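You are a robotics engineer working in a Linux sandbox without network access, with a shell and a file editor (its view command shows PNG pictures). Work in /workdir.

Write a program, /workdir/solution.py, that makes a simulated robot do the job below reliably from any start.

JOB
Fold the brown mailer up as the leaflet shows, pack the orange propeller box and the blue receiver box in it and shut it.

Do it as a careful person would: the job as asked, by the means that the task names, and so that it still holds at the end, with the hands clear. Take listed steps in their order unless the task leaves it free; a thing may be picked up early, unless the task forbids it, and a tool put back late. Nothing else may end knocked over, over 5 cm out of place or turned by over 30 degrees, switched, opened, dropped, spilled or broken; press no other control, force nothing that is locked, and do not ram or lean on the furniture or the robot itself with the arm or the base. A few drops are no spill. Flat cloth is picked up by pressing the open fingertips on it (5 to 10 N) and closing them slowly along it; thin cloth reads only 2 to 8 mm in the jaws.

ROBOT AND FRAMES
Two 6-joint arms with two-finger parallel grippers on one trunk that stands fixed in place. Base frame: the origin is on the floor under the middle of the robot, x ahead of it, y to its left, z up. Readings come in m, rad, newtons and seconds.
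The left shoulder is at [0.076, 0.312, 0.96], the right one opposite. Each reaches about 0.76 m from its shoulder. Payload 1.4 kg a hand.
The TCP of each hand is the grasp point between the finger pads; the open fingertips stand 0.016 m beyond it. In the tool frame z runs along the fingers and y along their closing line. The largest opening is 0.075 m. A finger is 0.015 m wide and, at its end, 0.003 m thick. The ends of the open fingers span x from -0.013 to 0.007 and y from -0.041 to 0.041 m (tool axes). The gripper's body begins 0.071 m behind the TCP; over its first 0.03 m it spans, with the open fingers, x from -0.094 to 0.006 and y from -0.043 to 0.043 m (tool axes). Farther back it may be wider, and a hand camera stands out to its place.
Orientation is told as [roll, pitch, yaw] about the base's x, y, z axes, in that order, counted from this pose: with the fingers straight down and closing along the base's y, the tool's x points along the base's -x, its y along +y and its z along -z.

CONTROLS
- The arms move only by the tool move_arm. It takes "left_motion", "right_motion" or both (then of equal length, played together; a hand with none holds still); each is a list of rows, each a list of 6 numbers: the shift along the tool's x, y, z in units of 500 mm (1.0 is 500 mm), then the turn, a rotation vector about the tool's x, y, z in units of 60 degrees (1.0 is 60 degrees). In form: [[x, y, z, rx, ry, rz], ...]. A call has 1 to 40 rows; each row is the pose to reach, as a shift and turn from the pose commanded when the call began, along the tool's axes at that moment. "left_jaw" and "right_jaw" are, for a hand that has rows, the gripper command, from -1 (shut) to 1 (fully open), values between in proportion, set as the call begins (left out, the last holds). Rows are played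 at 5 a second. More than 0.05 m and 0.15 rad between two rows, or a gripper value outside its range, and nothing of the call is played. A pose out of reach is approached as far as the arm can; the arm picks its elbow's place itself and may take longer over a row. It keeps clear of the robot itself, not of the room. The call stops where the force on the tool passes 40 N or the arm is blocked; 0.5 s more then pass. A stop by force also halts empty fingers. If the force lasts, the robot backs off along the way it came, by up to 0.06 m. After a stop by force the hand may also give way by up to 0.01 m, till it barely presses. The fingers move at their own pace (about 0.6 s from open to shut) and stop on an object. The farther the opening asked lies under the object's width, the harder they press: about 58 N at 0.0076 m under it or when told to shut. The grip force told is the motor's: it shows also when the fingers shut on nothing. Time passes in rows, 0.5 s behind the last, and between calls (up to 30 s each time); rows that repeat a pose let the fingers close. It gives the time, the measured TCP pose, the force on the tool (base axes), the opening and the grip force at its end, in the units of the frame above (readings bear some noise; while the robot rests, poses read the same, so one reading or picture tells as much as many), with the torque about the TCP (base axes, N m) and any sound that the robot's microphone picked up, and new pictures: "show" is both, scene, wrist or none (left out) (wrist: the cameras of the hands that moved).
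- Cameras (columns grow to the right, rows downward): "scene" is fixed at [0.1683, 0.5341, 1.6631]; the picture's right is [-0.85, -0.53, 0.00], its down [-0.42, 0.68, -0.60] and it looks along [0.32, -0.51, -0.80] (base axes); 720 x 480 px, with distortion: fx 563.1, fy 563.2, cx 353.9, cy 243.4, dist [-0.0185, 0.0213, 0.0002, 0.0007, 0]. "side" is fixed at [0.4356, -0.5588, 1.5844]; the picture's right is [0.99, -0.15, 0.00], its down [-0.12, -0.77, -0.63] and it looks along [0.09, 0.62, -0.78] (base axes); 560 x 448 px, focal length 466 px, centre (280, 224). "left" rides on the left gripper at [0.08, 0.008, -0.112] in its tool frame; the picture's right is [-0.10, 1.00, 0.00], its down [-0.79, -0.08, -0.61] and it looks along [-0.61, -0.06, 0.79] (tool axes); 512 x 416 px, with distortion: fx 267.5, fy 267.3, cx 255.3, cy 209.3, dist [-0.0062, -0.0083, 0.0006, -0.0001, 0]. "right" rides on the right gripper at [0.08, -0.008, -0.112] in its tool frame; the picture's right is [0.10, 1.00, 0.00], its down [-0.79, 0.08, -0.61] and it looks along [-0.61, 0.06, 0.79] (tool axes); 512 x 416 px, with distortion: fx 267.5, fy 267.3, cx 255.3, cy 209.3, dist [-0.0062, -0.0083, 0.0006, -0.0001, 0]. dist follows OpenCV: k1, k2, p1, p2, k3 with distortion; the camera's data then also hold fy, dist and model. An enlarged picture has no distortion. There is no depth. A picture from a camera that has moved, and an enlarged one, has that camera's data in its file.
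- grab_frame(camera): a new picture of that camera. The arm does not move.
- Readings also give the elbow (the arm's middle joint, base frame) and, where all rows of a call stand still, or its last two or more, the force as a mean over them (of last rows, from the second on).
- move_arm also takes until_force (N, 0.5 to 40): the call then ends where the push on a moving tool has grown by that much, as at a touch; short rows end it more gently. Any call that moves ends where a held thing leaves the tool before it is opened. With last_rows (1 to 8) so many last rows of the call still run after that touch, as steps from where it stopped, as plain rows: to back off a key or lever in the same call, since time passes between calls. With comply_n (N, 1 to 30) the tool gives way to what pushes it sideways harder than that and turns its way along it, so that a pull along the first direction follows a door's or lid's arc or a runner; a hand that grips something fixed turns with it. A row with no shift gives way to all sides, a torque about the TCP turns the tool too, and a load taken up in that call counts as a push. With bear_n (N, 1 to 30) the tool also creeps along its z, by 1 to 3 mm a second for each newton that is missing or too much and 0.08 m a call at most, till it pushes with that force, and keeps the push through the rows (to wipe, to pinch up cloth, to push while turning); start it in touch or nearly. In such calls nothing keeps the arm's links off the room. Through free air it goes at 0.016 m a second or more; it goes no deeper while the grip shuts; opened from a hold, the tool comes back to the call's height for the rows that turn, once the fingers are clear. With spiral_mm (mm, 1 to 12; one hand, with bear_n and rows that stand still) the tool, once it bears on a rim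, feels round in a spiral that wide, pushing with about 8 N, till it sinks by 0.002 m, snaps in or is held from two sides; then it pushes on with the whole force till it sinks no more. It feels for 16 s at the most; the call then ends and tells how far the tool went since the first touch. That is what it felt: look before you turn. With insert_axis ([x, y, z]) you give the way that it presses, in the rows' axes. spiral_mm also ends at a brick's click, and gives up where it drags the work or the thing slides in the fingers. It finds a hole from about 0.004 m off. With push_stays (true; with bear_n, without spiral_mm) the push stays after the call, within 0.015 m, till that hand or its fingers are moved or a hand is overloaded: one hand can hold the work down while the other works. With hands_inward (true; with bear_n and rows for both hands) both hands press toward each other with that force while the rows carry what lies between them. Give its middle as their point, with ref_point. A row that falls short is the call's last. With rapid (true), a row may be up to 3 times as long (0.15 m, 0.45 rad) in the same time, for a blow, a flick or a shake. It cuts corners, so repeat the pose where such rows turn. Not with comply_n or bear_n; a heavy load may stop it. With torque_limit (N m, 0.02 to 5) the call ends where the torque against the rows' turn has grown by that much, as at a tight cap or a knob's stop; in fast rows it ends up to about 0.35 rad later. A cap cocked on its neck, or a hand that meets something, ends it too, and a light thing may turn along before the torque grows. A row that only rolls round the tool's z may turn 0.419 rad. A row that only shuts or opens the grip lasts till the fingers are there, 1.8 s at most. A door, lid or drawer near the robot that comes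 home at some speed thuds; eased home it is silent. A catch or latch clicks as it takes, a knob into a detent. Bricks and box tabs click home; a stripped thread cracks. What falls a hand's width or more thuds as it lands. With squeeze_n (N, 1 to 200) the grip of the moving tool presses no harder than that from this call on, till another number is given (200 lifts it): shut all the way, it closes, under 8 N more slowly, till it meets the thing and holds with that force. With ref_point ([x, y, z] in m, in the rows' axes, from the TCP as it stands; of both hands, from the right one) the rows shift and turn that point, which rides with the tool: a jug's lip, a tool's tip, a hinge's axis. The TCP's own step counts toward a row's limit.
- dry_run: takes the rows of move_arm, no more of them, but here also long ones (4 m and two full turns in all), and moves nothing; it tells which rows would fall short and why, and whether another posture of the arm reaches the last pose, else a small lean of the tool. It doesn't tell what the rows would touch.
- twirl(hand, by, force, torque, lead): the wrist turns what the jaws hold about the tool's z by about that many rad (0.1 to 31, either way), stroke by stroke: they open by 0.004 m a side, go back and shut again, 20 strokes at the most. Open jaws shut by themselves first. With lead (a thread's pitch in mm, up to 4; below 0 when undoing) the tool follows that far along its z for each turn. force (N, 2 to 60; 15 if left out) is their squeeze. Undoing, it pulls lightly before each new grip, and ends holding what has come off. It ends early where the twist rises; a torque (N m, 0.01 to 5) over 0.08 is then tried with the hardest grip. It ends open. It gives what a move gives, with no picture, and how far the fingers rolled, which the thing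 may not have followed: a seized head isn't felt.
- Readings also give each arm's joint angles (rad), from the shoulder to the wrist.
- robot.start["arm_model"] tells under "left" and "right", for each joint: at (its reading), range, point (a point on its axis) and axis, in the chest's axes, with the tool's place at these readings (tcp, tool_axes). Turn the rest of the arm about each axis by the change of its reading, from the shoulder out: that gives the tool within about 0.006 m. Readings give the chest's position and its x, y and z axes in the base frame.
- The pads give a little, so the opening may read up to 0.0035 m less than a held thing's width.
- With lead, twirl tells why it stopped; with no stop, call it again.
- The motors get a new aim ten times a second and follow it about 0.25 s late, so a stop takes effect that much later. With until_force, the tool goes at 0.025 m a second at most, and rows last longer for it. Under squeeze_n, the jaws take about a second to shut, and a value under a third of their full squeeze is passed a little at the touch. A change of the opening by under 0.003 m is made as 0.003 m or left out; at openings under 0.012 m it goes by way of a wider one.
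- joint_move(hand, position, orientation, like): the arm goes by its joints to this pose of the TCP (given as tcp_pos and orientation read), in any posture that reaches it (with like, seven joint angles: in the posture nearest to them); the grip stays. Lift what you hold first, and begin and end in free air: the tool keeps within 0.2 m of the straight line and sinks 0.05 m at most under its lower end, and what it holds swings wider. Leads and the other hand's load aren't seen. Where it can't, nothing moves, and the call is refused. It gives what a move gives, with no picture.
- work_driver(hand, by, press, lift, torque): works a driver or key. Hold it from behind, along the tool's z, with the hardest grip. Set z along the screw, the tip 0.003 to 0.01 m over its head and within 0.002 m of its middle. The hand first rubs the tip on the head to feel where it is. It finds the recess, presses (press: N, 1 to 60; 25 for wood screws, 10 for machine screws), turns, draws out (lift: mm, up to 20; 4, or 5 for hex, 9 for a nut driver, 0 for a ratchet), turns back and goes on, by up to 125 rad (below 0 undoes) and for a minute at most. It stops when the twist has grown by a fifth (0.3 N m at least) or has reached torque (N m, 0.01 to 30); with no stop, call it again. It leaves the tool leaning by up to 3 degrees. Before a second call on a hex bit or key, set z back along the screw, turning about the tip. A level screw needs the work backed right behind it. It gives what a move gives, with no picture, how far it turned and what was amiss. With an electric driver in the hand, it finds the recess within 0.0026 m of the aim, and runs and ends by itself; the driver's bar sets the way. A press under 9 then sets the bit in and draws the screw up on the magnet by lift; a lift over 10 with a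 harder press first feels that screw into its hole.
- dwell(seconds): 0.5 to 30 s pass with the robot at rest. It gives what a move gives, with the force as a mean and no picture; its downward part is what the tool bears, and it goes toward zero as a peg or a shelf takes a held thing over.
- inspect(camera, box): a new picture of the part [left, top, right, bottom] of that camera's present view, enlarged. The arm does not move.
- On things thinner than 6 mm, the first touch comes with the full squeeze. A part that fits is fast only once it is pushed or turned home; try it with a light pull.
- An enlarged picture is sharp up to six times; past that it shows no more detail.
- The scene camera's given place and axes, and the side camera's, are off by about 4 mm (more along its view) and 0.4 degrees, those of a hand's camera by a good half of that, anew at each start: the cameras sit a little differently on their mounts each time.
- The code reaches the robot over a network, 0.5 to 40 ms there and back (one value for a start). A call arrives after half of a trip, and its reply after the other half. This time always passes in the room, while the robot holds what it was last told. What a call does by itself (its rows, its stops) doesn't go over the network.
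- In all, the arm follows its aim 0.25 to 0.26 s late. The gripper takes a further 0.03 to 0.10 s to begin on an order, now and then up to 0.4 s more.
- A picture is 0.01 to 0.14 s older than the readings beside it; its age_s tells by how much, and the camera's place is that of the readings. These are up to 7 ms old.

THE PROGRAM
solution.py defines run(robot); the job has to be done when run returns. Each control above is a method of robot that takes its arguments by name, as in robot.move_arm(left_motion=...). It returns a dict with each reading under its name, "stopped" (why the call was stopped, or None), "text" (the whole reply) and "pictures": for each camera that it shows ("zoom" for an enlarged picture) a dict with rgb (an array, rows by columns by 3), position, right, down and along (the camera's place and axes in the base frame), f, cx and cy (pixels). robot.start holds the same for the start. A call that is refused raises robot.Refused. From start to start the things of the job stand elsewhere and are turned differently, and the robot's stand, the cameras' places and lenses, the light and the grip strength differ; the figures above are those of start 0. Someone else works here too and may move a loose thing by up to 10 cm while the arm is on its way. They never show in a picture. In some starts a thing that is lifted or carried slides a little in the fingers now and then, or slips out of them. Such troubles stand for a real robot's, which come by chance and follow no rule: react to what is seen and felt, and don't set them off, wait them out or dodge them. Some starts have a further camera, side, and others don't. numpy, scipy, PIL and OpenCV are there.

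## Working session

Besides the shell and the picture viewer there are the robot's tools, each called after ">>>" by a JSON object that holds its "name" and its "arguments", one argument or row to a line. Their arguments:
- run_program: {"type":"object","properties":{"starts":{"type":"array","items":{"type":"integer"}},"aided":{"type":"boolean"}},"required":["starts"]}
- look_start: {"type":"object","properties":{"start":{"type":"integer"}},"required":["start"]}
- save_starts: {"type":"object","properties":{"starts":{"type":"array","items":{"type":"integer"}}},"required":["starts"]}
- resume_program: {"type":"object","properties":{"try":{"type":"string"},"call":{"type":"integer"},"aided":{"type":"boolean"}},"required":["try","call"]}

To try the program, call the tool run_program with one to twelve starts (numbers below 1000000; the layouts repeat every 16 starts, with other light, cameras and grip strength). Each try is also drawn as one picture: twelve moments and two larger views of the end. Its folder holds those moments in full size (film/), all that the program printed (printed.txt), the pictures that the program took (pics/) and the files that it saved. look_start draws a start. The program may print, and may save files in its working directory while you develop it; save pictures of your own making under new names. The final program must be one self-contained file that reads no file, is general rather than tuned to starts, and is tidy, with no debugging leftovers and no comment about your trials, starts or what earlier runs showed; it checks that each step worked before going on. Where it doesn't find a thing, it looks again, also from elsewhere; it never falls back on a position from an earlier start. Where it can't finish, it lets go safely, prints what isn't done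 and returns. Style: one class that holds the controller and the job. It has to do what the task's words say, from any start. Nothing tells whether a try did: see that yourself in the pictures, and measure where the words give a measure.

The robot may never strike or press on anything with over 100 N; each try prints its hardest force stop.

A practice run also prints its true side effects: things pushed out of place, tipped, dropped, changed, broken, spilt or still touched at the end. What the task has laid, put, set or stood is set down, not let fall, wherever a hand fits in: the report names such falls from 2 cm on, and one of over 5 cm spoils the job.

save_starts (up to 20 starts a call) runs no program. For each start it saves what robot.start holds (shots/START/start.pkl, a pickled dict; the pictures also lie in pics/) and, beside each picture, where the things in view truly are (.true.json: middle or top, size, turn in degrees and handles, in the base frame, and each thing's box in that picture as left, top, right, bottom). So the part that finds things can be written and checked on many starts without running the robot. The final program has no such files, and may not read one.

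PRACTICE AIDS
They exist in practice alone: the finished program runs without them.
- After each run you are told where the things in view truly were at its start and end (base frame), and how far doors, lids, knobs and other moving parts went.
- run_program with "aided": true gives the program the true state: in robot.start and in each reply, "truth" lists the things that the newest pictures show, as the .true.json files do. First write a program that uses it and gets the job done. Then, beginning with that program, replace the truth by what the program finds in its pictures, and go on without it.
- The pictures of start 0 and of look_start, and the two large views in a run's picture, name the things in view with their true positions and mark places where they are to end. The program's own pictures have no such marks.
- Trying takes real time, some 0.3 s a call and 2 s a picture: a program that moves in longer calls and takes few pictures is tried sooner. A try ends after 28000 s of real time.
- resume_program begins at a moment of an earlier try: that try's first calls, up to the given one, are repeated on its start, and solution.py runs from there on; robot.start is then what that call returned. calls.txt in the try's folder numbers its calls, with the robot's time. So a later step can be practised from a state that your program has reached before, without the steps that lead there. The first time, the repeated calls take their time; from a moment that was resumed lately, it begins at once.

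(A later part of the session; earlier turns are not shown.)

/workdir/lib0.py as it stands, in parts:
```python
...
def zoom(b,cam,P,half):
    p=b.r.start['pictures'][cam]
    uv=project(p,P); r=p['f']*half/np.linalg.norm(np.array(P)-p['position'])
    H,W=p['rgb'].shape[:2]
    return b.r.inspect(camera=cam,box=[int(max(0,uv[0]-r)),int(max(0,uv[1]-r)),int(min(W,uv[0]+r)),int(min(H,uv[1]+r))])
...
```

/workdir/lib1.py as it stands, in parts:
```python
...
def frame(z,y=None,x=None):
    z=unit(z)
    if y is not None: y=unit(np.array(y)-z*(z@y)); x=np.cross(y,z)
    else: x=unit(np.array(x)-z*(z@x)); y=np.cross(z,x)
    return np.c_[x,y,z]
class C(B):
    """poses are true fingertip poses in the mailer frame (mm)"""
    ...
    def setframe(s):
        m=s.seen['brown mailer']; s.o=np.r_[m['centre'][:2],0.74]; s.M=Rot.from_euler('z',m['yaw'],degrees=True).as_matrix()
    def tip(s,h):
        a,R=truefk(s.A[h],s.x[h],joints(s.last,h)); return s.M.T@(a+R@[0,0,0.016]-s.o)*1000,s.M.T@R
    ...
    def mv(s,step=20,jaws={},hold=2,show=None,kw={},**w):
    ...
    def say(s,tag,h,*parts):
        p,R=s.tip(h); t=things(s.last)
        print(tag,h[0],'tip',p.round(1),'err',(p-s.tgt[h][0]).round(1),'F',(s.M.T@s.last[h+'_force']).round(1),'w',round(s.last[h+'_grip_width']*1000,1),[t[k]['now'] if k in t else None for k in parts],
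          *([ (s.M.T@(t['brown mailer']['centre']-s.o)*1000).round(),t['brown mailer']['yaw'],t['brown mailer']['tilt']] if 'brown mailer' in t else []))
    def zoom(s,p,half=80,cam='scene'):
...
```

>>> {"name": "run_program", "arguments": {
  "starts": [2],
  "aided": true
}}

```text
start 2: the program ran to its end; ended at 99 s after 42 calls; force stops 0; side effects: none; picture: runs/007_start2/film.png
truly, at the start (base frame, m): brown mailer middle [0.392, -0.06, 0.741], turned -84.0 degrees; orange propeller box middle [0.579, 0.179, 0.748], turned 143.0 degrees; brown mailer inside top [0.396, -0.06, 0.742], turned -84.0 degrees; blue receiver box middle [0.53, -0.328, 0.748], turned -76.0 degrees; arm middle [0.406, 0.555, 0.763], turned -140.0 degrees; gold thumb nut middle [0.459, 0.546, 0.768], turned -90.0 degrees; top deck middle [0.459, 0.6, 0.766], turned -90.0 degrees; carbon bottom plate middle [0.459, 0.6, 0.754], turned -90.0 degrees; scrap tray middle [0.469, 0.345, 0.755], turned -90.0 degrees; arm middle [0.512, 0.555, 0.763], turned -40.0 degrees; arm middle [0.406, 0.645, 0.763], turned 140.0 degrees; gold thumb nut middle [0.459, 0.654, 0.768], turned -90.0 degrees; quadcopter motor middle [0.334, -0.57, 0.754], turned 30.0 degrees; quadcopter motor middle [0.334, -0.635, 0.754], turned -50.0 degrees; yellow flight battery middle [0.409, -0.565, 0.75], turned -78.0 degrees; arm middle [0.512, 0.645, 0.763], turned 40.0 degrees
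truly, at the end (base frame, m): brown mailer middle [0.392, -0.06, 0.741], turned -84.0 degrees; orange propeller box middle [0.579, 0.179, 0.748], turned 143.0 degrees; brown mailer inside top [0.396, -0.06, 0.742], turned -84.0 degrees; blue receiver box middle [0.53, -0.328, 0.748], turned -76.0 degrees; brown mailer right outer wall middle [0.404, -0.174, 0.741], turned to 0.0 degrees (shut 90.0, open 0.0); brown mailer front wall middle [0.313, -0.068, 0.741], turned to 0.0 degrees (shut 90.0, open 0.0); brown mailer left inner wall middle [0.373, 0.114, 0.741], turned to -0.0 degrees (shut 90.0, open 0.0); brown mailer right front ear middle [0.326, -0.173, 0.741], turned to 0.0 degrees (shut 90.0, open 0.0); brown mailer right wall top middle [0.407, -0.205, 0.741], turned to -0.0 degrees (shut 90.0, open 0.0); brown mailer left wall top middle [0.377, 0.084, 0.741], turned to -0.0 degrees (shut 90.0, open 0.0); brown mailer back wall middle [0.471, -0.052, 0.741], turned to 0.0 degrees (shut 90.0, open 0.0); brown mailer right back ear middle [0.48, -0.157, 0.741], turned to 0.0 degrees (shut 90.0, open 0.0); brown mailer right inner wall middle [0.41, -0.235, 0.741], turned to -0.0 degrees (shut 90.0, open 0.0); brown mailer left outer wall middle [0.38, 0.054, 0.741], turned to 0.0 degrees (shut 90.0, open 0.0); brown mailer left back ear middle [0.458, 0.053, 0.741], turned to -0.0 degrees (shut 90.0, open 0.0); brown mailer left front ear middle [0.303, 0.037, 0.741], turned to 0.0 degrees (shut 90.0, open 0.0)
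truly, parts that move: brown mailer right outer wall turns from 90 (shut) to 0 (open) degrees: -0 at the start, -0 to -0 on the way, 0 at the end; brown mailer front wall turns from 90 (shut) to 0 (open) degrees: 0 at the start, 0 to 0 on the way, 0 at the end; brown mailer right front ear turns from 90 (shut) to 0 (open) degrees: -0 at the start, -0 to -0 on the way, 0 at the end; brown mailer right wall top turns from 90 (shut) to 0 (open) degrees: -0 at the start, -0 to -0 on the way, -0 at the end; brown mailer back wall turns from 90 (shut) to 0 (open) degrees: -0 at the start, -0 to -0 on the way, 0 at the end; brown mailer right back ear turns from 90 (shut) to 0 (open) degrees: 0 at the start, 0 to 0 on the way, 0 at the end; brown mailer right inner wall turns from 90 (shut) to 0 (open) degrees: -0 at the start, -0 to -0 on the way, -0 at the end; brown mailer left front ear turns from 90 (shut) to 0 (open) degrees: -0 at the start, -0 to -0 on the way, 0 at the end
0.3 7.1] F [ 0.8  0.3 -0.5] w 0.0 [] [0. 0. 1.] -84.0 0
0 drag r tip [ 30.3 -18.6  21.6] err [ 0.3  1.4 15.2] F [ 0.8 -1.   0.5] w 0.0 [-0.0, -0.0, 0.0] [0. 0. 1.] -84.0 0
 l tip [-211.9   24.7    8.7] err [1.  0.3 7.1] F [ 0.6  0.4 -0.2] w 0.0 [] [0. 0. 1.] -84.0 0
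0 lift l tip [-209.4   25.4   31.8] err [0.5 0.8 8.1] F [ 1.   1.  -1.2] w 0.0 [-0.0, -0.0, 0.0] [0. 0. 1.] -84.0 0
0 back l tip [-234.1   24.8   32.1] err [ 0.9 -0.2  7.1] F [ 0.9  1.9 -0.2] w 0.0 [-0.0, -0.0, 0.0] [0. 0. 1.] -84.0 0
15 down l tip [-198.4   25.2    7.7] err [0.1 0.2 9.8] F [-0.7  0.3  0.9] w 30.0 [] [0. 0. 1.] -84.0 0
15 down l tip [-199.5   24.3   14.1] err [-1.1 -0.9  7.1] F [-1.  -0.6 -1.2] w 30.0 [] [0. 0. 1.] -84.0 0
15 drag r tip [ 29.6 -19.1  22.1] err [-0.4  0.9 15.6] F [0.9 0.8 0.8] w 0.0 [-0.0, -0.0, 0.0] [0. 0. 1.] -84.0 0
 l tip [-199.    25.4   15.1] err [-0.6  0.2  8.1] F [ 0.   0.4 -1.2] w 30.0 [] [0. 0. 1.] -84.0 0
15 lift l tip [-197.6   24.5   37.8] err [-0.6 -0.9  7.7] F [ 0.7  0.9 -1. ] w 30.0 [-0.0, -0.0, 0.0] [0. 0. 1.] -84.0 0
15 back l tip [-221.3   24.4   36.8] err [-0.8 -0.6  7.9] F [-0.3  1.3 -0.6] w 30.0 [-0.0, -0.0, 0.0] [0. 0. 1.] -84.0 0
30 down l tip [-200.8   25.    11.4] err [-0.8  0.   9.9] F [-1.9 -1.5 -0.4] w 30.0 [] [0. 0. 1.] -84.0 0
30 down l tip [-201.    24.2   17.8] err [-0.2 -0.8  7.1] F [-0.2 -0.7 -1.3] w 30.0 [] [0. 0. 1.] -84.0 0
30 drag r tip [ 28.7 -19.2  22.3] err [-1.3  0.8 15.9] F [ 1.  -0.8 -0.3] w 0.0 [-0.0, -0.0, 0.0] [0. 0. 1.] -84.0 0
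 l tip [-200.8   25.    18.2] err [ 0.1 -0.   7.5] F [ 0.7 -0.7 -1. ] w 30.0 [] [0. 0. 1.] -84.0 0
30 lift l tip [-199.8   24.6   41.2] err [-1.1 -0.4  8. ] F [ 0.2  0.9 -0.7] w 30.0 [-0.0, -0.0, 0.0] [0. 0. 1.] -84.0 0
30 back l tip [-222.4   26.1   40.5] err [-0.3  1.1  8. ] F [0.6 0.6 0.8] w 30.0 [-0.0, -0.0, 0.0] [0. 0. 1.] -84.0 0
50 down l tip [-203.4   24.8   14.5] err [-0.  -0.2  9. ] F [ 0.7 -0.2  0.2] w 30.0 [] [0. 0. 1.] -84.0 0
50 down l tip [-204.1   24.2   20. ] err [-0.7 -0.6  6.1] F [-0.3  0.7 -0.5] w 30.0 [] [0. 0. 1.] -84.0 0
50 drag r tip [ 29.4 -18.8  22. ] err [-0.6  1.2 15.5] F [ 0.2 -0.9  0.6] w 0.0 [-0.0, -0.0, 0.0] [0. 0. 1.] -84.0 0
 l tip [-203.8   24.4   20.9] err [-0.4 -0.3  7. ] F [0.3 0.6 0.2] w 30.0 [] [0. 0. 1.] -84.0 0
50 lift l tip [-202.4   23.6   43. ] err [-0.5 -0.8  7.2] F [-0.1  0.8  0. ] w 30.0 [-0.0, -0.0, 0.0] [0. 0. 1.] -84.0 0
50 back l tip [-225.7   25.3   45. ] err [-0.4  0.3  8.5] F [ 0.8 -0.3  0.8] w 30.0 [-0.0, -0.0, 0.0] [0. 0. 1.] -84.0 0
```

```bash
cd /workdir; d=$(ls -d runs/* | tail -1); head -14 $d/printed.txt
```

```text
STOP stopped in row 4 (right hand): the force on the tool changed
stopped in row 4 (right hand): the force on the tool changed by as much as was asked; the commanded pose now lies on the row's line, as far along as the tool got
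hold r tip [ 49.9 -18.2   8. ] err [0. 0. 0.] F [ 0.6 -0.5  3.1] w 0.0 [] [0. 0. 1.] -84.0 0
stopped in row 4 (right hand): the force on the tool changed by as much as was asked; the commanded pose now lies on the row's line, as far along as the tool got
STOP stopped in row 7 (left hand): the force on the tool changed 
stopped in row 7 (left hand): the force on the tool changed by as much as was asked; the commanded pose now lies on the row's line, as far along as the tool got
0 down l tip [-212.9   24.4    2.3] err [0. 0. 0.] F [-0.4 -1.6 -0.7] w 0.0 [] [0. 0. 1.] -84.0 0
0 down l tip [-211.9   24.7    8.7] err [1.  0.3 7.1] F [ 0.8  0.3 -0.5] w 0.0 [] [0. 0. 1.] -84.0 0
0 drag r tip [ 30.3 -18.6  21.6] err [ 0.3  1.4 15.2] F [ 0.8 -1.   0.5] w 0.0 [-0.0, -0.0, 0.0] [0. 0. 1.] -84.0 0
 l tip [-211.9   24.7    8.7] err [1.  0.3 7.1] F [ 0.6  0.4 -0.2] w 0.0 [] [0. 0. 1.] -84.0 0
0 lift l tip [-209.4   25.4   31.8] err [0.5 0.8 8.1] F [ 1.   1.  -1.2] w 0.0 [-0.0, -0.0, 0.0] [0. 0. 1.] -84.0 0
0 back l tip [-234.1   24.8   32.1] err [ 0.9 -0.2  7.1] F [ 0.9  1.9 -0.2] w 0.0 [-0.0, -0.0, 0.0] [0. 0. 1.] -84.0 0
15 down l tip [-198.4   25.2    7.7] err [0.1 0.2 9.8] F [-0.7  0.3  0.9] w 30.0 [] [0. 0. 1.] -84.0 0
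15 down l tip [-199.5   24.3   14.1] err [-1.1 -0.9  7.1] F [-1.  -0.6 -1.2] w 30.0 [] [0. 0. 1.] -84.0 0
```

```bash
cd /workdir; cat >> lib1.py <<'E'
    def touch(s,h,p,R,f=3.0,step=1.0,lim=14,v=False):
        p=np.array(p,float)
        for k in range(lim):
            s.mv(**{h:(p,R)},hold=1)
            if v: s.say('  t',h)
            if s.last[h+'_force'][2]>f and s.tip(h)[0][2]-p[2]>0.8: break
            p[2]-=step
        return p
E
cat > e3.py <<'E'
def run(robot):
    b=C(robot,2)
    Rr=frame([-.3,0.3,-1],x=[1,-1,0]); P=('left inner wall','left wall top','left outer wall')
    b.mv(right=[([50,-20,120],Rr),([50,-20,10],Rr)],jaws={'right':-1},step=35)
    pr=b.touch('right',[50,-20,6],Rr,f=9,v=True)
    b.last=robot.dwell(seconds=5); b.say('dwell','right')
    for th in (0,15,30,50):
        t=np.radians(th); z=np.array([np.sin(t),0,-np.cos(t)]); R=frame(z,x=[0,-1,0]); w=0.03 if th else 0
        inw=np.array([np.cos(t),0,np.sin(t)]); off=inw*w*500
        j=w/0.075*2-1
        b.mv(left=[(off+[-213,25,60],R),(off+[-213,25,8],R)],jaws={'left':j},step=35)
        p=b.touch('left',off+[-213,25,5],R,v=th==0); b.say(f'{th} down','left')
        b.mv(right=[(pr+[-22,0,0],Rr)],step=2); b.zoom([-180,0,0],50); b.say(f'{th} drag','right',*P); b.say('','left')
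        b.mv(left=(p+[2,0,15],R),step=1); b.zoom([-180,0,0],50); b.say(f'{th} lift','left',*P)
        b.mv(left=(off+[-235,25,25],R),step=10); b.say(f'{th} back','left',*P)
        b.mv(right=[(pr,Rr)],step=2); b.setframe()
        p=b.tip('right')[0]; b.tgt['right']=(p,Rr); b.mv(right=[(p+[0,0,8],Rr),([50,-20,8],Rr),(pr,Rr)],step=4)
E
cat lib0.py calc.py lib1.py e3.py > solution.py
```

```text
(no output)
```

>>> {"name": "run_program", "arguments": {
  "starts": [2],
  "aided": true
}}

```text
start 2: the program ran to its end; ended at 103 s after 63 calls; force stops 0; side effects: spares mailer is still touched; picture: runs/008_start2/film.png
truly, at the start (base frame, m): brown mailer middle [0.392, -0.06, 0.741], turned -84.0 degrees; orange propeller box middle [0.579, 0.179, 0.748], turned 143.0 degrees; brown mailer inside top [0.396, -0.06, 0.742], turned -84.0 degrees; blue receiver box middle [0.53, -0.328, 0.748], turned -76.0 degrees; arm middle [0.406, 0.555, 0.763], turned -140.0 degrees; gold thumb nut middle [0.459, 0.546, 0.768], turned -90.0 degrees; top deck middle [0.459, 0.6, 0.766], turned -90.0 degrees; carbon bottom plate middle [0.459, 0.6, 0.754], turned -90.0 degrees; scrap tray middle [0.469, 0.345, 0.755], turned -90.0 degrees; arm middle [0.512, 0.555, 0.763], turned -40.0 degrees; arm middle [0.406, 0.645, 0.763], turned 140.0 degrees; gold thumb nut middle [0.459, 0.654, 0.768], turned -90.0 degrees; quadcopter motor middle [0.334, -0.57, 0.754], turned 30.0 degrees; quadcopter motor middle [0.334, -0.635, 0.754], turned -50.0 degrees; yellow flight battery middle [0.409, -0.565, 0.75], turned -78.0 degrees; arm middle [0.512, 0.645, 0.763], turned 40.0 degrees
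truly, at the end (base frame, m): brown mailer middle [0.394, -0.055, 0.741], turned -84.0 degrees; orange propeller box middle [0.579, 0.179, 0.748], turned 143.0 degrees; brown mailer inside top [0.398, -0.055, 0.742], turned -84.0 degrees; blue receiver box middle [0.53, -0.328, 0.748], turned -76.0 degrees; brown mailer right outer wall middle [0.406, -0.169, 0.741], turned to 0.0 degrees (shut 90.0, open 0.0); brown mailer left inner wall middle [0.376, 0.12, 0.741], turned to -0.0 degrees (shut 90.0, open 0.0); brown mailer front wall middle [0.315, -0.063, 0.741], turned to 0.1 degrees (shut 90.0, open 0.0); brown mailer right front ear middle [0.327, -0.168, 0.741], turned to 0.0 degrees (shut 90.0, open 0.0); brown mailer left wall top middle [0.379, 0.09, 0.741], turned to -0.0 degrees (shut 90.0, open 0.0); brown mailer right wall top middle [0.409, -0.199, 0.741], turned to -0.0 degrees (shut 90.0, open 0.0); brown mailer back wall middle [0.473, -0.047, 0.741], turned to 0.0 degrees (shut 90.0, open 0.0); brown mailer right back ear middle [0.482, -0.152, 0.741], turned to 0.0 degrees (shut 90.0, open 0.0); brown mailer left outer wall middle [0.382, 0.059, 0.741], turned to 0.0 degrees (shut 90.0, open 0.0); brown mailer right inner wall middle [0.412, -0.229, 0.741], turned to -0.0 degrees (shut 90.0, open 0.0); brown mailer left back ear middle [0.46, 0.058, 0.741], turned to 0.2 degrees (shut 90.0, open 0.0); brown mailer left front ear middle [0.305, 0.042, 0.741], turned to 0.0 degrees (shut 90.0, open 0.0)
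truly, parts that move: brown mailer right outer wall turns from 90 (shut) to 0 (open) degrees: -0 at the start, -0 to -0 on the way, 0 at the end; brown mailer front wall turns from 90 (shut) to 0 (open) degrees: 0 at the start, 0 to 0.1 on the way, 0.1 at the end; brown mailer right front ear turns from 90 (shut) to 0 (open) degrees: -0 at the start, -0 to -0 on the way, 0 at the end; brown mailer right wall top turns from 90 (shut) to 0 (open) degrees: -0 at the start, -0 to -0 on the way, -0 at the end; brown mailer back wall turns from 90 (shut) to 0 (open) degrees: -0 at the start, -0 to -0 on the way, 0 at the end; brown mailer right back ear turns from 90 (shut) to 0 (open) degrees: 0 at the start, 0 to 0 on the way, 0 at the end; brown mailer right inner wall turns from 90 (shut) to 0 (open) degrees: -0 at the start, -0 to -0 on the way, -0 at the end; brown mailer left outer wall turns from 90 (shut) to 0 (open) degrees: -0 at the start, -0 to 0.1 on the way, 0 at the end
 0.8] F [ 0.7 -0.6 -0.2] w 0.0 [] [0. 0. 1.] -84.0 0
  t l tip [-212.1   25.2    3. ] err [0.9 0.2 1. ] F [-0.4 -0.8 -0.3] w 0.0 [] [0. 0. 1.] -84.0 0
  t l tip [-212.2   24.9    2.2] err [ 0.8 -0.1  1.2] F [0.1 1.3 3.1] w 0.0 [] [0. 0. 1.] -84.0 0
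0 down l tip [-212.2   24.9    2.2] err [ 0.8 -0.1  1.2] F [0.1 1.3 3.1] w 0.0 [] [0. 0. 1.] -84.0 0
0 drag r tip [ 45.2 -21.6   5.7] err [17.2 -1.6  1.7] F [ 7.3 -3.6 14.7] w 0.0 [-0.0, -0.0, 0.0] [0. 0. 1.] -84.0 0
 l tip [-212.2   24.9    2.2] err [ 0.8 -0.1  1.2] F [0.2 1.2 3.1] w 0.0 [] [0. 0. 1.] -84.0 0
0 lift l tip [-210.6   25.    15.3] err [ 0.4 -0.  -0.7] F [ 0.1  0.4 -1. ] w 0.0 [-0.0, -0.0, 0.0] [-1.  0.  1.] -84.0 0
0 back l tip [-234.2   25.6   25. ] err [0.8 0.6 0. ] F [-0.2 -0.5 -0.1] w 0.0 [-0.0, -0.0, 0.0] [-1.  0.  1.] -84.0 0
15 down l tip [-198.7   24.1    5.8] err [-0.2 -0.9  1.9] F [-1.4 -0.1  3.9] w 30.0 [] [0. 0. 1.] -84.0 0
15 drag r tip [ 45.6 -22.    5.8] err [17.6 -2.   1.8] F [ 6.6 -3.4 13.5] w 0.0 [0.0, 0.0, 0.0] [0. 0. 1.] -84.0 0
 l tip [-198.9   24.3    5.9] err [-0.4 -0.7  2. ] F [-0.4 -0.3  4.1] w 30.0 [] [0. 0. 1.] -84.0 0
15 lift l tip [-196.2   23.7   17.6] err [ 0.3 -1.3 -1.3] F [ 0.3  0.8 -1.4] w 30.0 [0.0, 0.0, 0.0] [-1.  1.  1.] -84.0 0
15 back l tip [-220.4   24.7   28.5] err [ 0.1 -0.3 -0.4] F [-0.2 -0.3 -0.9] w 30.0 [0.0, 0.0, 0.0] [-1.  1.  1.] -84.0 0
30 down l tip [-199.7   24.     9.6] err [ 0.3 -1.   3.1] F [ 0.1 -0.1  3.1] w 30.0 [] [0. 0. 1.] -84.0 0
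30 drag r tip [ 45.5 -21.4   6.3] err [17.5 -1.4  2.3] F [ 7.1 -2.9 14.4] w 0.0 [-0.0, 0.0, 0.0] [0. 0. 1.] -84.0 0
 l tip [-199.6   24.4    9.6] err [ 0.4 -0.6  3.1] F [0.2 0.2 5.3] w 30.0 [] [0. 0. 1.] -84.0 0
30 lift l tip [-198.4   24.3   21.8] err [-0.4 -0.7  0.3] F [ 0.8 -0.3 -1.3] w 30.0 [-0.0, 0.0, 0.0] [0. 0. 1.] -84.0 0
30 back l tip [-221.4   24.3   31.7] err [ 0.6 -0.7 -0.8] F [ 0.7  1.5 -0.6] w 30.0 [-0.0, 0.0, 0.0] [0. 0. 1.] -84.0 0
50 down l tip [-202.3   23.5   13.6] err [ 1.1 -1.5  4.1] F [-0.8 -1.6  3.1] w 30.0 [] [0. 0. 1.] -84.0 0
50 drag r tip [ 43.8 -21.4   6. ] err [15.8 -1.4  2. ] F [ 5.3 -3.  12.6] w 0.0 [-0.0, -0.0, 0.0] [-2.  1.  1.] -84.0 0
 l tip [-202.1   23.4   13.9] err [ 1.3 -1.6  4.4] F [-0.5 -0.6  3.9] w 30.0 [] [-2.  1.  1.] -84.0 0
50 lift l tip [-200.9   24.8   24.6] err [ 0.5 -0.2  0.1] F [-0.2  1.4 -0.9] w 30.0 [-0.0, -0.0, 0.0] [-2.  1.  1.] -84.0 0
50 back l tip [-225.    24.7   34.7] err [ 0.3 -0.3 -1.8] F [ 0.4  0.3 -0.2] w 30.0 [-0.0, -0.0, 0.0] [-2.  1.  1.] -84.0 0
```

```bash
cd /workdir; d=$(ls -d runs/* | tail -1); head -22 $d/printed.txt
```

```text
  t r tip [ 49.2 -20.1   7.2] err [-0.8 -0.1  1.2] F [ 0.9 -1.5  3.7] w 0.0 [] [0. 0. 1.] -84.0 0
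  t r tip [ 49.3 -20.4   6.9] err [-0.7 -0.4  1.9] F [ 1.  -1.7  5.6] w 0.0 [] [0. 0. 1.] -84.0 0
  t r tip [ 49.5 -20.8   6.2] err [-0.5 -0.8  2.2] F [ 0.4 -2.5  9.3] w 0.0 [] [0. 0. 1.] -84.0 0
dwell r tip [ 49.4 -20.5   6.2] err [-0.6 -0.5  2.2] F [ 0.3 -2.3  8.8] w 0.0 [] [0. 0. 1.] -84.0 0
  t l tip [-212.4   25.5    6.4] err [0.6 0.5 1.4] F [-0.3 -0.1 -0.1] w 0.0 [] [0. 0. 1.] -84.0 0
  t l tip [-212.2   25.     4.9] err [ 0.8 -0.   0.9] F [-0.  -1.3  1.2] w 0.0 [] [0. 0. 1.] -84.0 0
  t l tip [-212.2   25.1    3.8] err [0.8 0.1 0.8] F [ 0.7 -0.6 -0.2] w 0.0 [] [0. 0. 1.] -84.0 0
  t l tip [-212.1   25.2    3. ] err [0.9 0.2 1. ] F [-0.4 -0.8 -0.3] w 0.0 [] [0. 0. 1.] -84.0 0
  t l tip [-212.2   24.9    2.2] err [ 0.8 -0.1  1.2] F [0.1 1.3 3.1] w 0.0 [] [0. 0. 1.] -84.0 0
0 down l tip [-212.2   24.9    2.2] err [ 0.8 -0.1  1.2] F [0.1 1.3 3.1] w 0.0 [] [0. 0. 1.] -84.0 0
0 drag r tip [ 45.2 -21.6   5.7] err [17.2 -1.6  1.7] F [ 7.3 -3.6 14.7] w 0.0 [-0.0, -0.0, 0.0] [0. 0. 1.] -84.0 0
 l tip [-212.2   24.9    2.2] err [ 0.8 -0.1  1.2] F [0.2 1.2 3.1] w 0.0 [] [0. 0. 1.] -84.0 0
0 lift l tip [-210.6   25.    15.3] err [ 0.4 -0.  -0.7] F [ 0.1  0.4 -1. ] w 0.0 [-0.0, -0.0, 0.0] [-1.  0.  1.] -84.0 0
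0 back l tip [-234.2   25.6   25. ] err [0.8 0.6 0. ] F [-0.2 -0.5 -0.1] w 0.0 [-0.0, -0.0, 0.0] [-1.  0.  1.] -84.0 0
15 down l tip [-198.7   24.1    5.8] err [-0.2 -0.9  1.9] F [-1.4 -0.1  3.9] w 30.0 [] [0. 0. 1.] -84.0 0
15 drag r tip [ 45.6 -22.    5.8] err [17.6 -2.   1.8] F [ 6.6 -3.4 13.5] w 0.0 [0.0, 0.0, 0.0] [0. 0. 1.] -84.0 0
 l tip [-198.9   24.3    5.9] err [-0.4 -0.7  2. ] F [-0.4 -0.3  4.1] w 30.0 [] [0. 0. 1.] -84.0 0
15 lift l tip [-196.2   23.7   17.6] err [ 0.3 -1.3 -1.3] F [ 0.3  0.8 -1.4] w 30.0 [0.0, 0.0, 0.0] [-1.  1.  1.] -84.0 0
15 back l tip [-220.4   24.7   28.5] err [ 0.1 -0.3 -0.4] F [-0.2 -0.3 -0.9] w 30.0 [0.0, 0.0, 0.0] [-1.  1.  1.] -84.0 0
30 down l tip [-199.7   24.     9.6] err [ 0.3 -1.   3.1] F [ 0.1 -0.1  3.1] w 30.0 [] [0. 0. 1.] -84.0 0
30 drag r tip [ 45.5 -21.4   6.3] err [17.5 -1.4  2.3] F [ 7.1 -2.9 14.4] w 0.0 [-0.0, 0.0, 0.0] [0. 0. 1.] -84.0 0
 l tip [-199.6   24.4    9.6] err [ 0.4 -0.6  3.1] F [0.2 0.2 5.3] w 30.0 [] [0. 0. 1.] -84.0 0
```

```bash
cd /workdir; cat > e3.py <<'E'
def run(robot):
    b=C(robot,2)
    Rr=frame([-.05,0.2,-1],x=[1,-1,0]); P=('left inner wall','left wall top','left outer wall')
    b.mv(right=[([60,-20,120],Rr),([60,-20,14],Rr)],jaws={'right':-1},step=35)
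    for th in (0,15,30,50):
        pr=b.touch('right',[60,-20,8],Rr,f=4); b.say('hold','right')
        t=np.radians(th); z=np.array([np.sin(t),0,-np.cos(t)]); R=frame(z,x=[0,-1,0]); w=0.03 if th else 0
        inw=np.array([np.cos(t),0,np.sin(t)]); off=inw*w*500
        j=w/0.075*2-1
        b.mv(left=[(off+[-213,25,60],R),(off+[-213,25,8],R)],jaws={'left':j},step=35)
        p=b.touch('left',off+[-213,25,5],R); b.say(f'{th} down','left')
        for d in (20,30,40):
            b.mv(right=[(pr+[-d,0,0],Rr)],step=3); b.zoom([-180,0,0],50); b.say(f'{th} drag','right',*P)
        b.say('','left')
        for d in (5,15):
            b.mv(left=(p+[2,0,d],R),step=1); b.zoom([-180,0,0],50); b.say(f'{th} lift','left',*P)
        b.mv(right=[(pr+[-20,0,0],Rr)],step=3)
        b.mv(left=(off+[-255,25,25],R),step=10); b.say(f'{th} back','left',*P)
        b.mv(right=[(pr+[10,0,0],Rr),(pr,Rr),(pr+[0,0,10],Rr)],step=3); b.setframe()
        p=b.tip('right')[0]; b.tgt['right']=(p,Rr); b.mv(right=[([60,-20,14],Rr)],step=4)
E
cat lib0.py calc.py lib1.py e3.py > solution.py
```

```text
(no output)
```

>>> {"name": "run_program", "arguments": {
  "starts": [2],
  "aided": true
}}

```text
start 2: the program ran to its end; ended at 139 s after 102 calls; force stops 0; side effects: none; picture: runs/009_start2/film.png
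truly, at the start (base frame, m): brown mailer middle [0.392, -0.06, 0.741], turned -84.0 degrees; orange propeller box middle [0.579, 0.179, 0.748], turned 143.0 degrees; brown mailer inside top [0.396, -0.06, 0.742], turned -84.0 degrees; blue receiver box middle [0.53, -0.328, 0.748], turned -76.0 degrees; arm middle [0.406, 0.555, 0.763], turned -140.0 degrees; gold thumb nut middle [0.459, 0.546, 0.768], turned -90.0 degrees; top deck middle [0.459, 0.6, 0.766], turned -90.0 degrees; carbon bottom plate middle [0.459, 0.6, 0.754], turned -90.0 degrees; scrap tray middle [0.469, 0.345, 0.755], turned -90.0 degrees; arm middle [0.512, 0.555, 0.763], turned -40.0 degrees; arm middle [0.406, 0.645, 0.763], turned 140.0 degrees; gold thumb nut middle [0.459, 0.654, 0.768], turned -90.0 degrees; quadcopter motor middle [0.334, -0.57, 0.754], turned 30.0 degrees; quadcopter motor middle [0.334, -0.635, 0.754], turned -50.0 degrees; yellow flight battery middle [0.409, -0.565, 0.75], turned -78.0 degrees; arm middle [0.512, 0.645, 0.763], turned 40.0 degrees
truly, at the end (base frame, m): brown mailer middle [0.415, -0.1, 0.741], turned -82.0 degrees; orange propeller box middle [0.579, 0.179, 0.748], turned 143.0 degrees; brown mailer inside top [0.418, -0.1, 0.742], turned -82.0 degrees; blue receiver box middle [0.53, -0.328, 0.748], turned -76.0 degrees; brown mailer right outer wall middle [0.43, -0.214, 0.741], turned to 0.0 degrees (shut 90.0, open 0.0); brown mailer right front ear middle [0.352, -0.216, 0.741], turned to 0.0 degrees (shut 90.0, open 0.0); brown mailer front wall middle [0.336, -0.111, 0.741], turned to 0.1 degrees (shut 90.0, open 0.0); brown mailer right wall top middle [0.434, -0.244, 0.741], turned to 0.0 degrees (shut 90.0, open 0.0); brown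 mailer left inner wall middle [0.391, 0.073, 0.742], turned to 0.5 degrees (shut 90.0, open 0.0); brown mailer right back ear middle [0.506, -0.194, 0.741], turned to 0.0 degrees (shut 90.0, open 0.0); brown mailer back wall middle [0.493, -0.09, 0.741], turned to -0.0 degrees (shut 90.0, open 0.0); brown mailer right inner wall middle [0.438, -0.274, 0.741], turned to -0.0 degrees (shut 90.0, open 0.0); brown mailer left wall top middle [0.395, 0.044, 0.741], turned to 0.4 degrees (shut 90.0, open 0.0); brown mailer left outer wall middle [0.399, 0.013, 0.741], turned to 0.0 degrees (shut 90.0, open 0.0); brown mailer left front ear middle [0.323, -0.006, 0.741], turned to 0.0 degrees (shut 90.0, open 0.0); brown mailer left back ear middle [0.477, 0.015, 0.741], turned to 0.3 degrees (shut 90.0, open 0.0)
truly, parts that move: brown mailer right outer wall turns from 90 (shut) to 0 (open) degrees: -0 at the start, -0 to -0 on the way, 0 at the end; brown mailer right front ear turns from 90 (shut) to 0 (open) degrees: -0 at the start, -0 to -0 on the way, 0 at the end; brown mailer front wall turns from 90 (shut) to 0 (open) degrees: 0 at the start, 0 to 0.1 on the way, 0.1 at the end; brown mailer right wall top turns from 90 (shut) to 0 (open) degrees: -0 at the start, -0 to -0 on the way, 0 at the end; brown mailer right back ear turns from 90 (shut) to 0 (open) degrees: 0 at the start, 0 to 0 on the way, 0 at the end; brown mailer back wall turns from 90 (shut) to 0 (open) degrees: -0 at the start, -0 to -0 on the way, -0 at the end; brown mailer right inner wall turns from 90 (shut) to 0 (open) degrees: -0 at the start, -0 to -0 on the way, -0 at the end; brown mailer left outer wall turns from 90 (shut) to 0 (open) degrees: -0 at the start, -0 to 0.8 on the way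, 0 at the end
   24.3    6.1] err [-1.  -0.7  2.2] F [-0.9 -1.6  5. ] w 30.0 [] [-9.  1.  1.] -84.0 0
15 lift l tip [-198.8   24.6    8.3] err [-2.3 -0.4 -0.6] F [-0.4 -0.9 -0.6] w 30.0 [0.1, 0.1, 0.7] [-9.  1.  1.] -84.0 0
15 lift l tip [-197.5   25.2   17.1] err [-1.   0.2 -1.8] F [0.8 1.  0. ] w 30.0 [0.7, 0.9, 0.4] [-9.  1.  1.] -84.0 0
15 back l tip [-239.5   25.7   28.4] err [ 1.1  0.7 -0.5] F [ 0.3  1.9 -1. ] w 30.0 [0.7, 0.9, 0.4] [-9.  1.  1.] -84.0 0
hold r tip [ 59.  -20.9   6.9] err [-1.  -0.9  1.9] F [ 1.  -2.   5.1] w 0.0 [] [0. 0. 1.] -83.0 0
30 down l tip [-199.2   24.8    9.7] err [ 0.8 -0.2  2.2] F [-1.7 -1.8  3.1] w 30.0 [] [0. 0. 1.] -83.0 0
30 drag r tip [ 45.7 -21.2   7.3] err [ 5.7 -1.2  2.3] F [ 1.7 -0.5  2. ] w 0.0 [0.6, 0.6, 0.0] [-5.  1.  1.] -83.0 0
30 drag r tip [ 38.4 -21.5   6.9] err [ 8.4 -1.5  1.9] F [ 2.8 -3.   3.7] w 0.0 [0.6, 0.5, -0.0] [-7.  1.  1.] -83.0 0
30 drag r tip [ 29.4 -21.8   7. ] err [ 9.4 -1.8  2. ] F [ 2.6 -0.7  2.8] w 0.0 [0.5, 0.5, 0.0] [-7.  1.  1.] -83.0 0
 l tip [-199.2   24.8    9.7] err [ 0.8 -0.2  2.2] F [-0.3 -1.5  3. ] w 30.0 [] [-7.  1.  1.] -83.0 0
30 lift l tip [-198.4   23.9   11.7] err [-0.3 -1.1 -0.8] F [ 0.1  1.1 -0.7] w 30.0 [0.5, 0.5, 0.2] [-7.  1.  1.] -83.0 0
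30 lift l tip [-197.8   25.    21.2] err [ 0.2 -0.  -1.3] F [-0.  -0.1 -1.4] w 30.0 [0.5, 0.5, 0.2] [-7.  1.  1.] -83.0 0
30 back l tip [-241.4   24.7   31.5] err [ 0.6 -0.3 -1. ] F [ 0.1  1.1 -0.1] w 30.0 [0.5, 0.5, 0.2] [-7.  1.  1.] -83.0 0
hold r tip [ 59.7 -20.2   6.7] err [-0.3 -0.2  1.7] F [ 0.4 -1.3  4.7] w 0.0 [] [0. 0. 1.] -82.0 0
50 down l tip [-202.6   23.9   12.9] err [ 0.7 -1.1  1.4] F [-0.  -0.3  3.6] w 30.0 [] [0. 0. 1.] -82.0 0
50 drag r tip [ 43.8 -21.    7. ] err [ 3.8 -1.   2. ] F [ 0.4 -0.5  2.5] w 0.0 [0.5, 0.5, 0.0] [-6.  1.  1.] -83.0 0
50 drag r tip [ 36.9 -21.2   7.1] err [ 6.9 -1.2  2.1] F [ 2.1 -0.2  2.7] w 0.0 [0.5, 0.5, 0.0] [-7.  1.  1.] -83.0 0
50 drag r tip [ 25.8 -20.9   7.5] err [ 5.8 -0.9  2.5] F [ 2.1 -0.3  1. ] w 0.0 [0.5, 0.5, 0.0] [-7.  2.  1.] -83.0 0
 l tip [-202.5   23.8   13.2] err [ 0.9 -1.2  1.7] F [0.1 0.1 3.5] w 30.0 [] [-7.  2.  1.] -83.0 0
50 lift l tip [-200.7   24.3   17.1] err [ 0.6 -0.7  0.6] F [-0.3  0.8  0.8] w 30.0 [0.5, 0.5, 0.0] [-7.  2.  1.] -83.0 0
50 lift l tip [-200.3   25.2   26.8] err [1.1 0.2 0.4] F [ 0.9  1.7 -1.7] w 30.0 [0.5, 0.5, 0.0] [-7.  2.  1.] -83.0 0
50 back l tip [-245.8   24.4   36. ] err [-0.5 -0.6 -0.5] F [-0.1 -0.5 -1. ] w 30.0 [0.5, 0.5, 0.1] [-7.  2.  1.] -83.0 0
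```

```bash
cd /workdir; d=$(ls -d runs/* | tail -1); head -12 $d/printed.txt
```

```text
hold r tip [ 59.7 -20.2   6.7] err [-0.3 -0.2  1.7] F [ 0.6 -2.1  6.5] w 0.0 [] [0. 0. 1.] -84.0 0
0 down l tip [-212.3   24.1    2. ] err [ 0.7 -0.9  2. ] F [ 0.2 -1.9  3.8] w 0.0 [] [0. 0. 1.] -84.0 0
0 drag r tip [ 45.6 -21.1   7. ] err [ 5.6 -1.1  2. ] F [ 2.3 -2.2  3.3] w 0.0 [-0.0, 0.0, 0.0] [-3.  0.  1.] -84.0 0
0 drag r tip [ 40.6 -21.1   7.5] err [10.6 -1.1  2.5] F [ 2.5 -0.8  2.6] w 0.0 [-0.0, -0.0, 0.0] [-3.  0.  1.] -84.0 0
0 drag r tip [ 31.9 -21.6   7.3] err [11.9 -1.6  2.3] F [ 2.  -1.1  3.2] w 0.0 [-0.0, -0.0, 0.0] [-3.  0.  1.] -84.0 0
 l tip [-212.3   24.1    2. ] err [ 0.7 -0.9  2. ] F [-0.6  0.2  4.3] w 0.0 [] [-3.  0.  1.] -84.0 0
0 lift l tip [-210.3   23.5    4.6] err [ 0.7 -1.5 -0.4] F [ 0.2  0.9 -0.6] w 0.0 [0.0, 0.0, 0.8] [-4.  0.  1.] -84.0 0
0 lift l tip [-210.4   24.6   14.3] err [ 0.6 -0.4 -0.7] F [ 0.7  0.7 -0.6] w 0.0 [0.0, 0.1, 0.8] [-4.  0.  1.] -84.0 0
0 back l tip [-256.5   25.    24.3] err [-1.5  0.  -0.7] F [ 1.4  0.6 -0.8] w 0.0 [0.0, 0.1, 0.8] [-4.  0.  1.] -84.0 0
hold r tip [ 60.  -19.9   6.4] err [0.  0.1 2.4] F [-0.7 -1.4  5.9] w 0.0 [] [0. 0. 1.] -83.0 0
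15 down l tip [-199.3   24.3    5.9] err [-0.8 -0.7  2. ] F [-2.3 -2.3  3.8] w 30.0 [] [0. 0. 1.] -83.0 0
15 drag r tip [ 49.1 -20.7   6.9] err [ 9.1 -0.7  2.9] F [2.1 0.7 3.5] w 0.0 [0.0, 0.1, -0.0] [-6.  1.  1.] -84.0 0
```

```bash
cd /workdir; cat > e3.py <<'E'
def run(robot):
    b=C(robot,2)
    Rr=frame([-.05,0.2,-1],x=[1,-1,0]); P=('left inner wall','left wall top','left outer wall')
    b.mv(right=[([60,-20,120],Rr),([60,-20,14],Rr)],jaws={'right':-1},step=35)
    pr=b.touch('right',[60,-20,8],Rr,f=12); b.say('hold','right')
    for th,w in ((0,0),(8,.05),(15,.03),(30,.03)):
        t=np.radians(th); z=np.array([np.sin(t),0,-np.cos(t)]); R=frame(z,x=[0,-1,0])
        inw=np.array([np.cos(t),0,np.sin(t)]); off=inw*w*500
        j=w/0.075*2-1; x0=-208-(3 if w==0 else 0)
        b.mv(left=[(off+[x0,25,60],R),(off+[x0,25,8],R)],jaws={'left':j},step=35)
        p=b.touch('left',off+[x0,25,5],R,f=2.5); b.say(f'{th} down','left')
        b.mv(left=(p+[14,0,0.5],R),step=2); b.say(f'{th} push','left')
        for d in (3,8,20):
            b.mv(left=(p+[14,0,d],R),step=0.7); b.zoom([-180,0,0],50); b.say(f'{th} lift','left',*P)
        b.mv(left=(off+[-235,25,25],R),step=10); b.zoom([-180,0,0],50); b.say(f'{th} back','left',*P)
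        b.mv(left=[(off+[-235,25,70],R),([-185,25,70],frame([0,0,-1],x=[0,-1,0])),([-185,25,2],frame([0,0,-1],x=[0,-1,0])),([-185,25,30],frame([0,0,-1],x=[0,-1,0]))],jaws={'left':-1},step=10);b.zoom([-180,0,0],50); b.say(f'{th} flat','left',*P)
E
sed -i "s/\*(\[ (s.M.T@(t\['brown mailer'\]\['centre'\]-s.o)\*1000).round(),/*([ (s.M.T@(t['brown mailer']['centre']-s.o)*1000).round().astype(int),/" lib1.py
cat lib0.py calc.py lib1.py e3.py > solution.py
```

```text
(no output)
```

>>> {"name": "run_program", "arguments": {
  "starts": [2],
  "aided": true
}}

```text
start 2: the program ran to its end; ended at 117 s after 81 calls; force stops 0; side effects: spares mailer is still touched; picture: runs/010_start2/film.png
truly, at the start (base frame, m): brown mailer middle [0.392, -0.06, 0.741], turned -84.0 degrees; orange propeller box middle [0.579, 0.179, 0.748], turned 143.0 degrees; brown mailer inside top [0.396, -0.06, 0.742], turned -84.0 degrees; blue receiver box middle [0.53, -0.328, 0.748], turned -76.0 degrees; arm middle [0.406, 0.555, 0.763], turned -140.0 degrees; gold thumb nut middle [0.459, 0.546, 0.768], turned -90.0 degrees; top deck middle [0.459, 0.6, 0.766], turned -90.0 degrees; carbon bottom plate middle [0.459, 0.6, 0.754], turned -90.0 degrees; scrap tray middle [0.469, 0.345, 0.755], turned -90.0 degrees; arm middle [0.512, 0.555, 0.763], turned -40.0 degrees; arm middle [0.406, 0.645, 0.763], turned 140.0 degrees; gold thumb nut middle [0.459, 0.654, 0.768], turned -90.0 degrees; quadcopter motor middle [0.334, -0.57, 0.754], turned 30.0 degrees; quadcopter motor middle [0.334, -0.635, 0.754], turned -50.0 degrees; yellow flight battery middle [0.409, -0.565, 0.75], turned -78.0 degrees; arm middle [0.512, 0.645, 0.763], turned 40.0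 degrees
truly, at the end (base frame, m): brown mailer middle [0.393, -0.061, 0.741], turned -84.0 degrees; orange propeller box middle [0.579, 0.179, 0.748], turned 143.0 degrees; brown mailer inside top [0.397, -0.061, 0.742], turned -84.0 degrees; blue receiver box middle [0.53, -0.328, 0.748], turned -76.0 degrees; brown mailer left inner wall middle [0.374, 0.113, 0.742], turned to 0.8 degrees (shut 90.0, open 0.0); brown mailer left wall top middle [0.377, 0.083, 0.741], turned to 0.7 degrees (shut 90.0, open 0.0); brown mailer right outer wall middle [0.405, -0.175, 0.741], turned to 0.0 degrees (shut 90.0, open 0.0); brown mailer right front ear middle [0.327, -0.174, 0.741], turned to 0.0 degrees (shut 90.0, open 0.0); brown mailer front wall middle [0.314, -0.069, 0.741], turned to 0.0 degrees (shut 90.0, open 0.0); brown mailer left outer wall middle [0.38, 0.053, 0.741], turned to 0.1 degrees (shut 90.0, open 0.0); brown mailer right wall top middle [0.408, -0.205, 0.741], turned to -0.0 degrees (shut 90.0, open 0.0); brown mailer left back ear middle [0.459, 0.052, 0.741], turned to -0.0 degrees (shut 90.0, open 0.0); brown mailer right back ear middle [0.481, -0.158, 0.741], turned to 0.0 degrees (shut 90.0, open 0.0); brown mailer back wall middle [0.472, -0.053, 0.741], turned to -0.0 degrees (shut 90.0, open 0.0); brown mailer right inner wall middle [0.411, -0.235, 0.741], turned to -0.0 degrees (shut 90.0, open 0.0); brown mailer left front ear middle [0.304, 0.036, 0.741], turned to 0.0 degrees (shut 90.0, open 0.0)
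truly, parts that move: brown mailer right outer wall turns from 90 (shut) to 0 (open) degrees: -0 at the start, -0 to -0 on the way, 0 at the end; brown mailer right front ear turns from 90 (shut) to 0 (open) degrees: -0 at the start, -0 to -0 on the way, 0 at the end; brown mailer front wall turns from 90 (shut) to 0 (open) degrees: 0 at the start, 0 to 0 on the way, 0 at the end; brown mailer right wall top turns from 90 (shut) to 0 (open) degrees: -0 at the start, -0 to -0 on the way, -0 at the end; brown mailer right back ear turns from 90 (shut) to 0 (open) degrees: 0 at the start, 0 to 0 on the way, 0 at the end; brown mailer back wall turns from 90 (shut) to 0 (open) degrees: -0 at the start, -0 to -0 on the way, -0 at the end; brown mailer right inner wall turns from 90 (shut) to 0 (open) degrees: -0 at the start, -0 to -0 on the way, -0 at the end; brown mailer left front ear turns from 90 (shut) to 0 (open) degrees: -0 at the start, -0 to -0 on the way, 0 at the end
0.8, 0.7, 0.1] [0 0 1] -84.0 0
0 flat l tip [-184.2   24.7   29.3] err [ 0.8 -0.3 -0.7] F [-0.1  0.9 -0.7] w 0.0 [0.8, 0.7, 0.1] [0 0 1] -84.0 0
8 down l tip [-184.2   24.     5.5] err [-1. -1.  2.] F [-0.8 -1.5  2.8] w 50.2 [] [0 0 1] -84.0 0
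8 push l tip [-177.9   23.4    5.2] err [-8.7 -1.6  1.2] F [-2.4  1.6  4.3] w 50.2 [] [0 0 1] -84.0 0
8 lift l tip [-178.2   22.9    5.2] err [-8.9 -2.1 -1.2] F [-1.3  0.6 -1.2] w 50.2 [0.7, 0.6, 0.0] [0 0 1] -84.0 0
8 lift l tip [-177.7   23.7    8.8] err [-8.4 -1.3 -2.6] F [-3.7  0.6  0.5] w 50.2 [0.7, 0.6, 1.7] [0 0 1] -84.0 0
8 lift l tip [-177.1   23.3   20.7] err [-7.9 -1.7 -2.7] F [-1.7  2.   0. ] w 50.2 [3.3, 3.6, 4.7] [1 0 1] -84.0 0
8 back l tip [-210.8   24.5   28.2] err [-0.6 -0.5 -0.3] F [ 0.8  1.9 -1.2] w 50.2 [0.8, 0.7, 0.1] [1 0 1] -84.0 0
8 flat l tip [-184.9   23.8   30.3] err [ 0.1 -1.2  0.3] F [-0.2  1.6 -1. ] w 0.0 [0.8, 0.7, 0.1] [1 0 1] -84.0 0
15 down l tip [-193.4   24.     6. ] err [ 0.2 -1.   2.1] F [-0.6 -0.3  4.3] w 30.0 [] [1 0 1] -84.0 0
15 push l tip [-191.3   23.7    5.3] err [-11.8  -1.3   0.9] F [-5.3  2.3  7.9] w 30.4 [] [1 0 1] -84.0 0
15 lift l tip [-188.2   23.5    6.3] err [-8.7 -1.5 -0.6] F [-3.4  0.4  0.6] w 30.4 [0.8, 0.7, -0.0] [1 0 1] -84.0 0
15 lift l tip [-187.9   24.5    9.1] err [-8.3 -0.5 -2.8] F [-3.9  0.  -1.2] w 30.4 [0.7, 0.7, 1.0] [1 0 1] -84.0 0
15 lift l tip [-186.4   24.    21.7] err [-6.9 -1.  -2.1] F [-2.3  2.3 -1.1] w 30.0 [3.7, 3.9, 4.3] [1 0 1] -84.0 0
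15 back l tip [-219.4   23.8   28.6] err [ 1.1 -1.2 -0.3] F [-0.7 -1.3  0.9] w 30.0 [0.7, 0.6, 0.0] [1 0 1] -84.0 0
15 flat l tip [-184.8   24.9   28.8] err [ 0.2 -0.1 -1.2] F [ 0.6 -0.2 -0.8] w 0.0 [0.7, 0.6, 0.0] [1 0 1] -84.0 0
30 down l tip [-194.3   25.5    9.6] err [0.7 0.5 2.1] F [-0.6  1.   3.8] w 30.0 [] [1 1 1] -84.0 0
30 push l tip [-191.9   24.3    8.5] err [-10.9  -0.7   0.5] F [-11.5   1.3  14.9] w 30.4 [] [1 1 1] -84.0 0
30 lift l tip [-192.1   24.8    8.6] err [-11.   -0.2  -1.9] F [-9.   2.9 11. ] w 30.4 [0.7, 0.6, 0.0] [1 1 1] -84.0 0
30 lift l tip [-189.1   25.2   10.8] err [-8.1  0.2 -4.7] F [-5.3  0.7 -0.4] w 30.4 [0.5, 0.4, 0.1] [1 1 1] -84.0 0
30 lift l tip [-188.7   24.9   22.9] err [-7.7 -0.1 -4.6] F [-1.5  0.6 -0.1] w 30.0 [3.6, 3.8, 2.9] [1 1 1] -84.0 0
30 back l tip [-221.4   24.1   31.6] err [ 0.6 -0.9 -0.9] F [ 0.7  1.1 -0.7] w 30.0 [0.8, 0.7, 0.1] [1 1 1] -84.0 0
30 flat l tip [-185.3   23.4   28.7] err [-0.3 -1.6 -1.3] F [ 0.  -0.5 -1.1] w 0.0 [0.8, 0.7, 0.1] [1 1 1] -84.0 0
```

```bash
cd /workdir; d=$(ls -d runs/* | tail -1); head -12 $d/printed.txt
```

```text
hold r tip [ 60.2 -20.1   5.4] err [ 0.2 -0.1  4.4] F [-0.5 -2.3 13.2] w 0.0 [] [0 0 1] -84.0 0
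0 down l tip [-210.2   25.2    2.1] err [0.8 0.2 2.1] F [-0.5 -0.8  3.4] w 0.0 [] [0 0 1] -84.0 0
0 push l tip [-205.8   24.4    2.5] err [-8.8 -0.6  2. ] F [-3.  -0.8  2.2] w 0.0 [] [0 0 1] -84.0 0
0 lift l tip [-205.3   24.1    3.4] err [-8.3 -0.9  0.4] F [-2.   0.9  0.2] w 0.0 [-0.0, -0.0, 0.2] [0 0 1] -84.0 0
0 lift l tip [-205.3   24.     7.2] err [-8.3 -1.  -0.8] F [-1.9  0.4  0. ] w 0.0 [0.7, 0.8, 1.3] [0 0 1] -84.0 0
0 lift l tip [-204.2   23.8   18.7] err [-7.2 -1.2 -1.3] F [-1.9 -0.2 -0.1] w 0.0 [3.1, 3.4, 4.6] [0 0 1] -84.0 0
0 back l tip [-235.3   22.4   24.4] err [-0.3 -2.6 -0.6] F [-0.4  0.1 -1. ] w 0.0 [0.8, 0.7, 0.1] [0 0 1] -84.0 0
0 flat l tip [-184.2   24.7   29.3] err [ 0.8 -0.3 -0.7] F [-0.1  0.9 -0.7] w 0.0 [0.8, 0.7, 0.1] [0 0 1] -84.0 0
8 down l tip [-184.2   24.     5.5] err [-1. -1.  2.] F [-0.8 -1.5  2.8] w 50.2 [] [0 0 1] -84.0 0
8 push l tip [-177.9   23.4    5.2] err [-8.7 -1.6  1.2] F [-2.4  1.6  4.3] w 50.2 [] [0 0 1] -84.0 0
8 lift l tip [-178.2   22.9    5.2] err [-8.9 -2.1 -1.2] F [-1.3  0.6 -1.2] w 50.2 [0.7, 0.6, 0.0] [0 0 1] -84.0 0
8 lift l tip [-177.7   23.7    8.8] err [-8.4 -1.3 -2.6] F [-3.7  0.6  0.5] w 50.2 [0.7, 0.6, 1.7] [0 0 1] -84.0 0
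```

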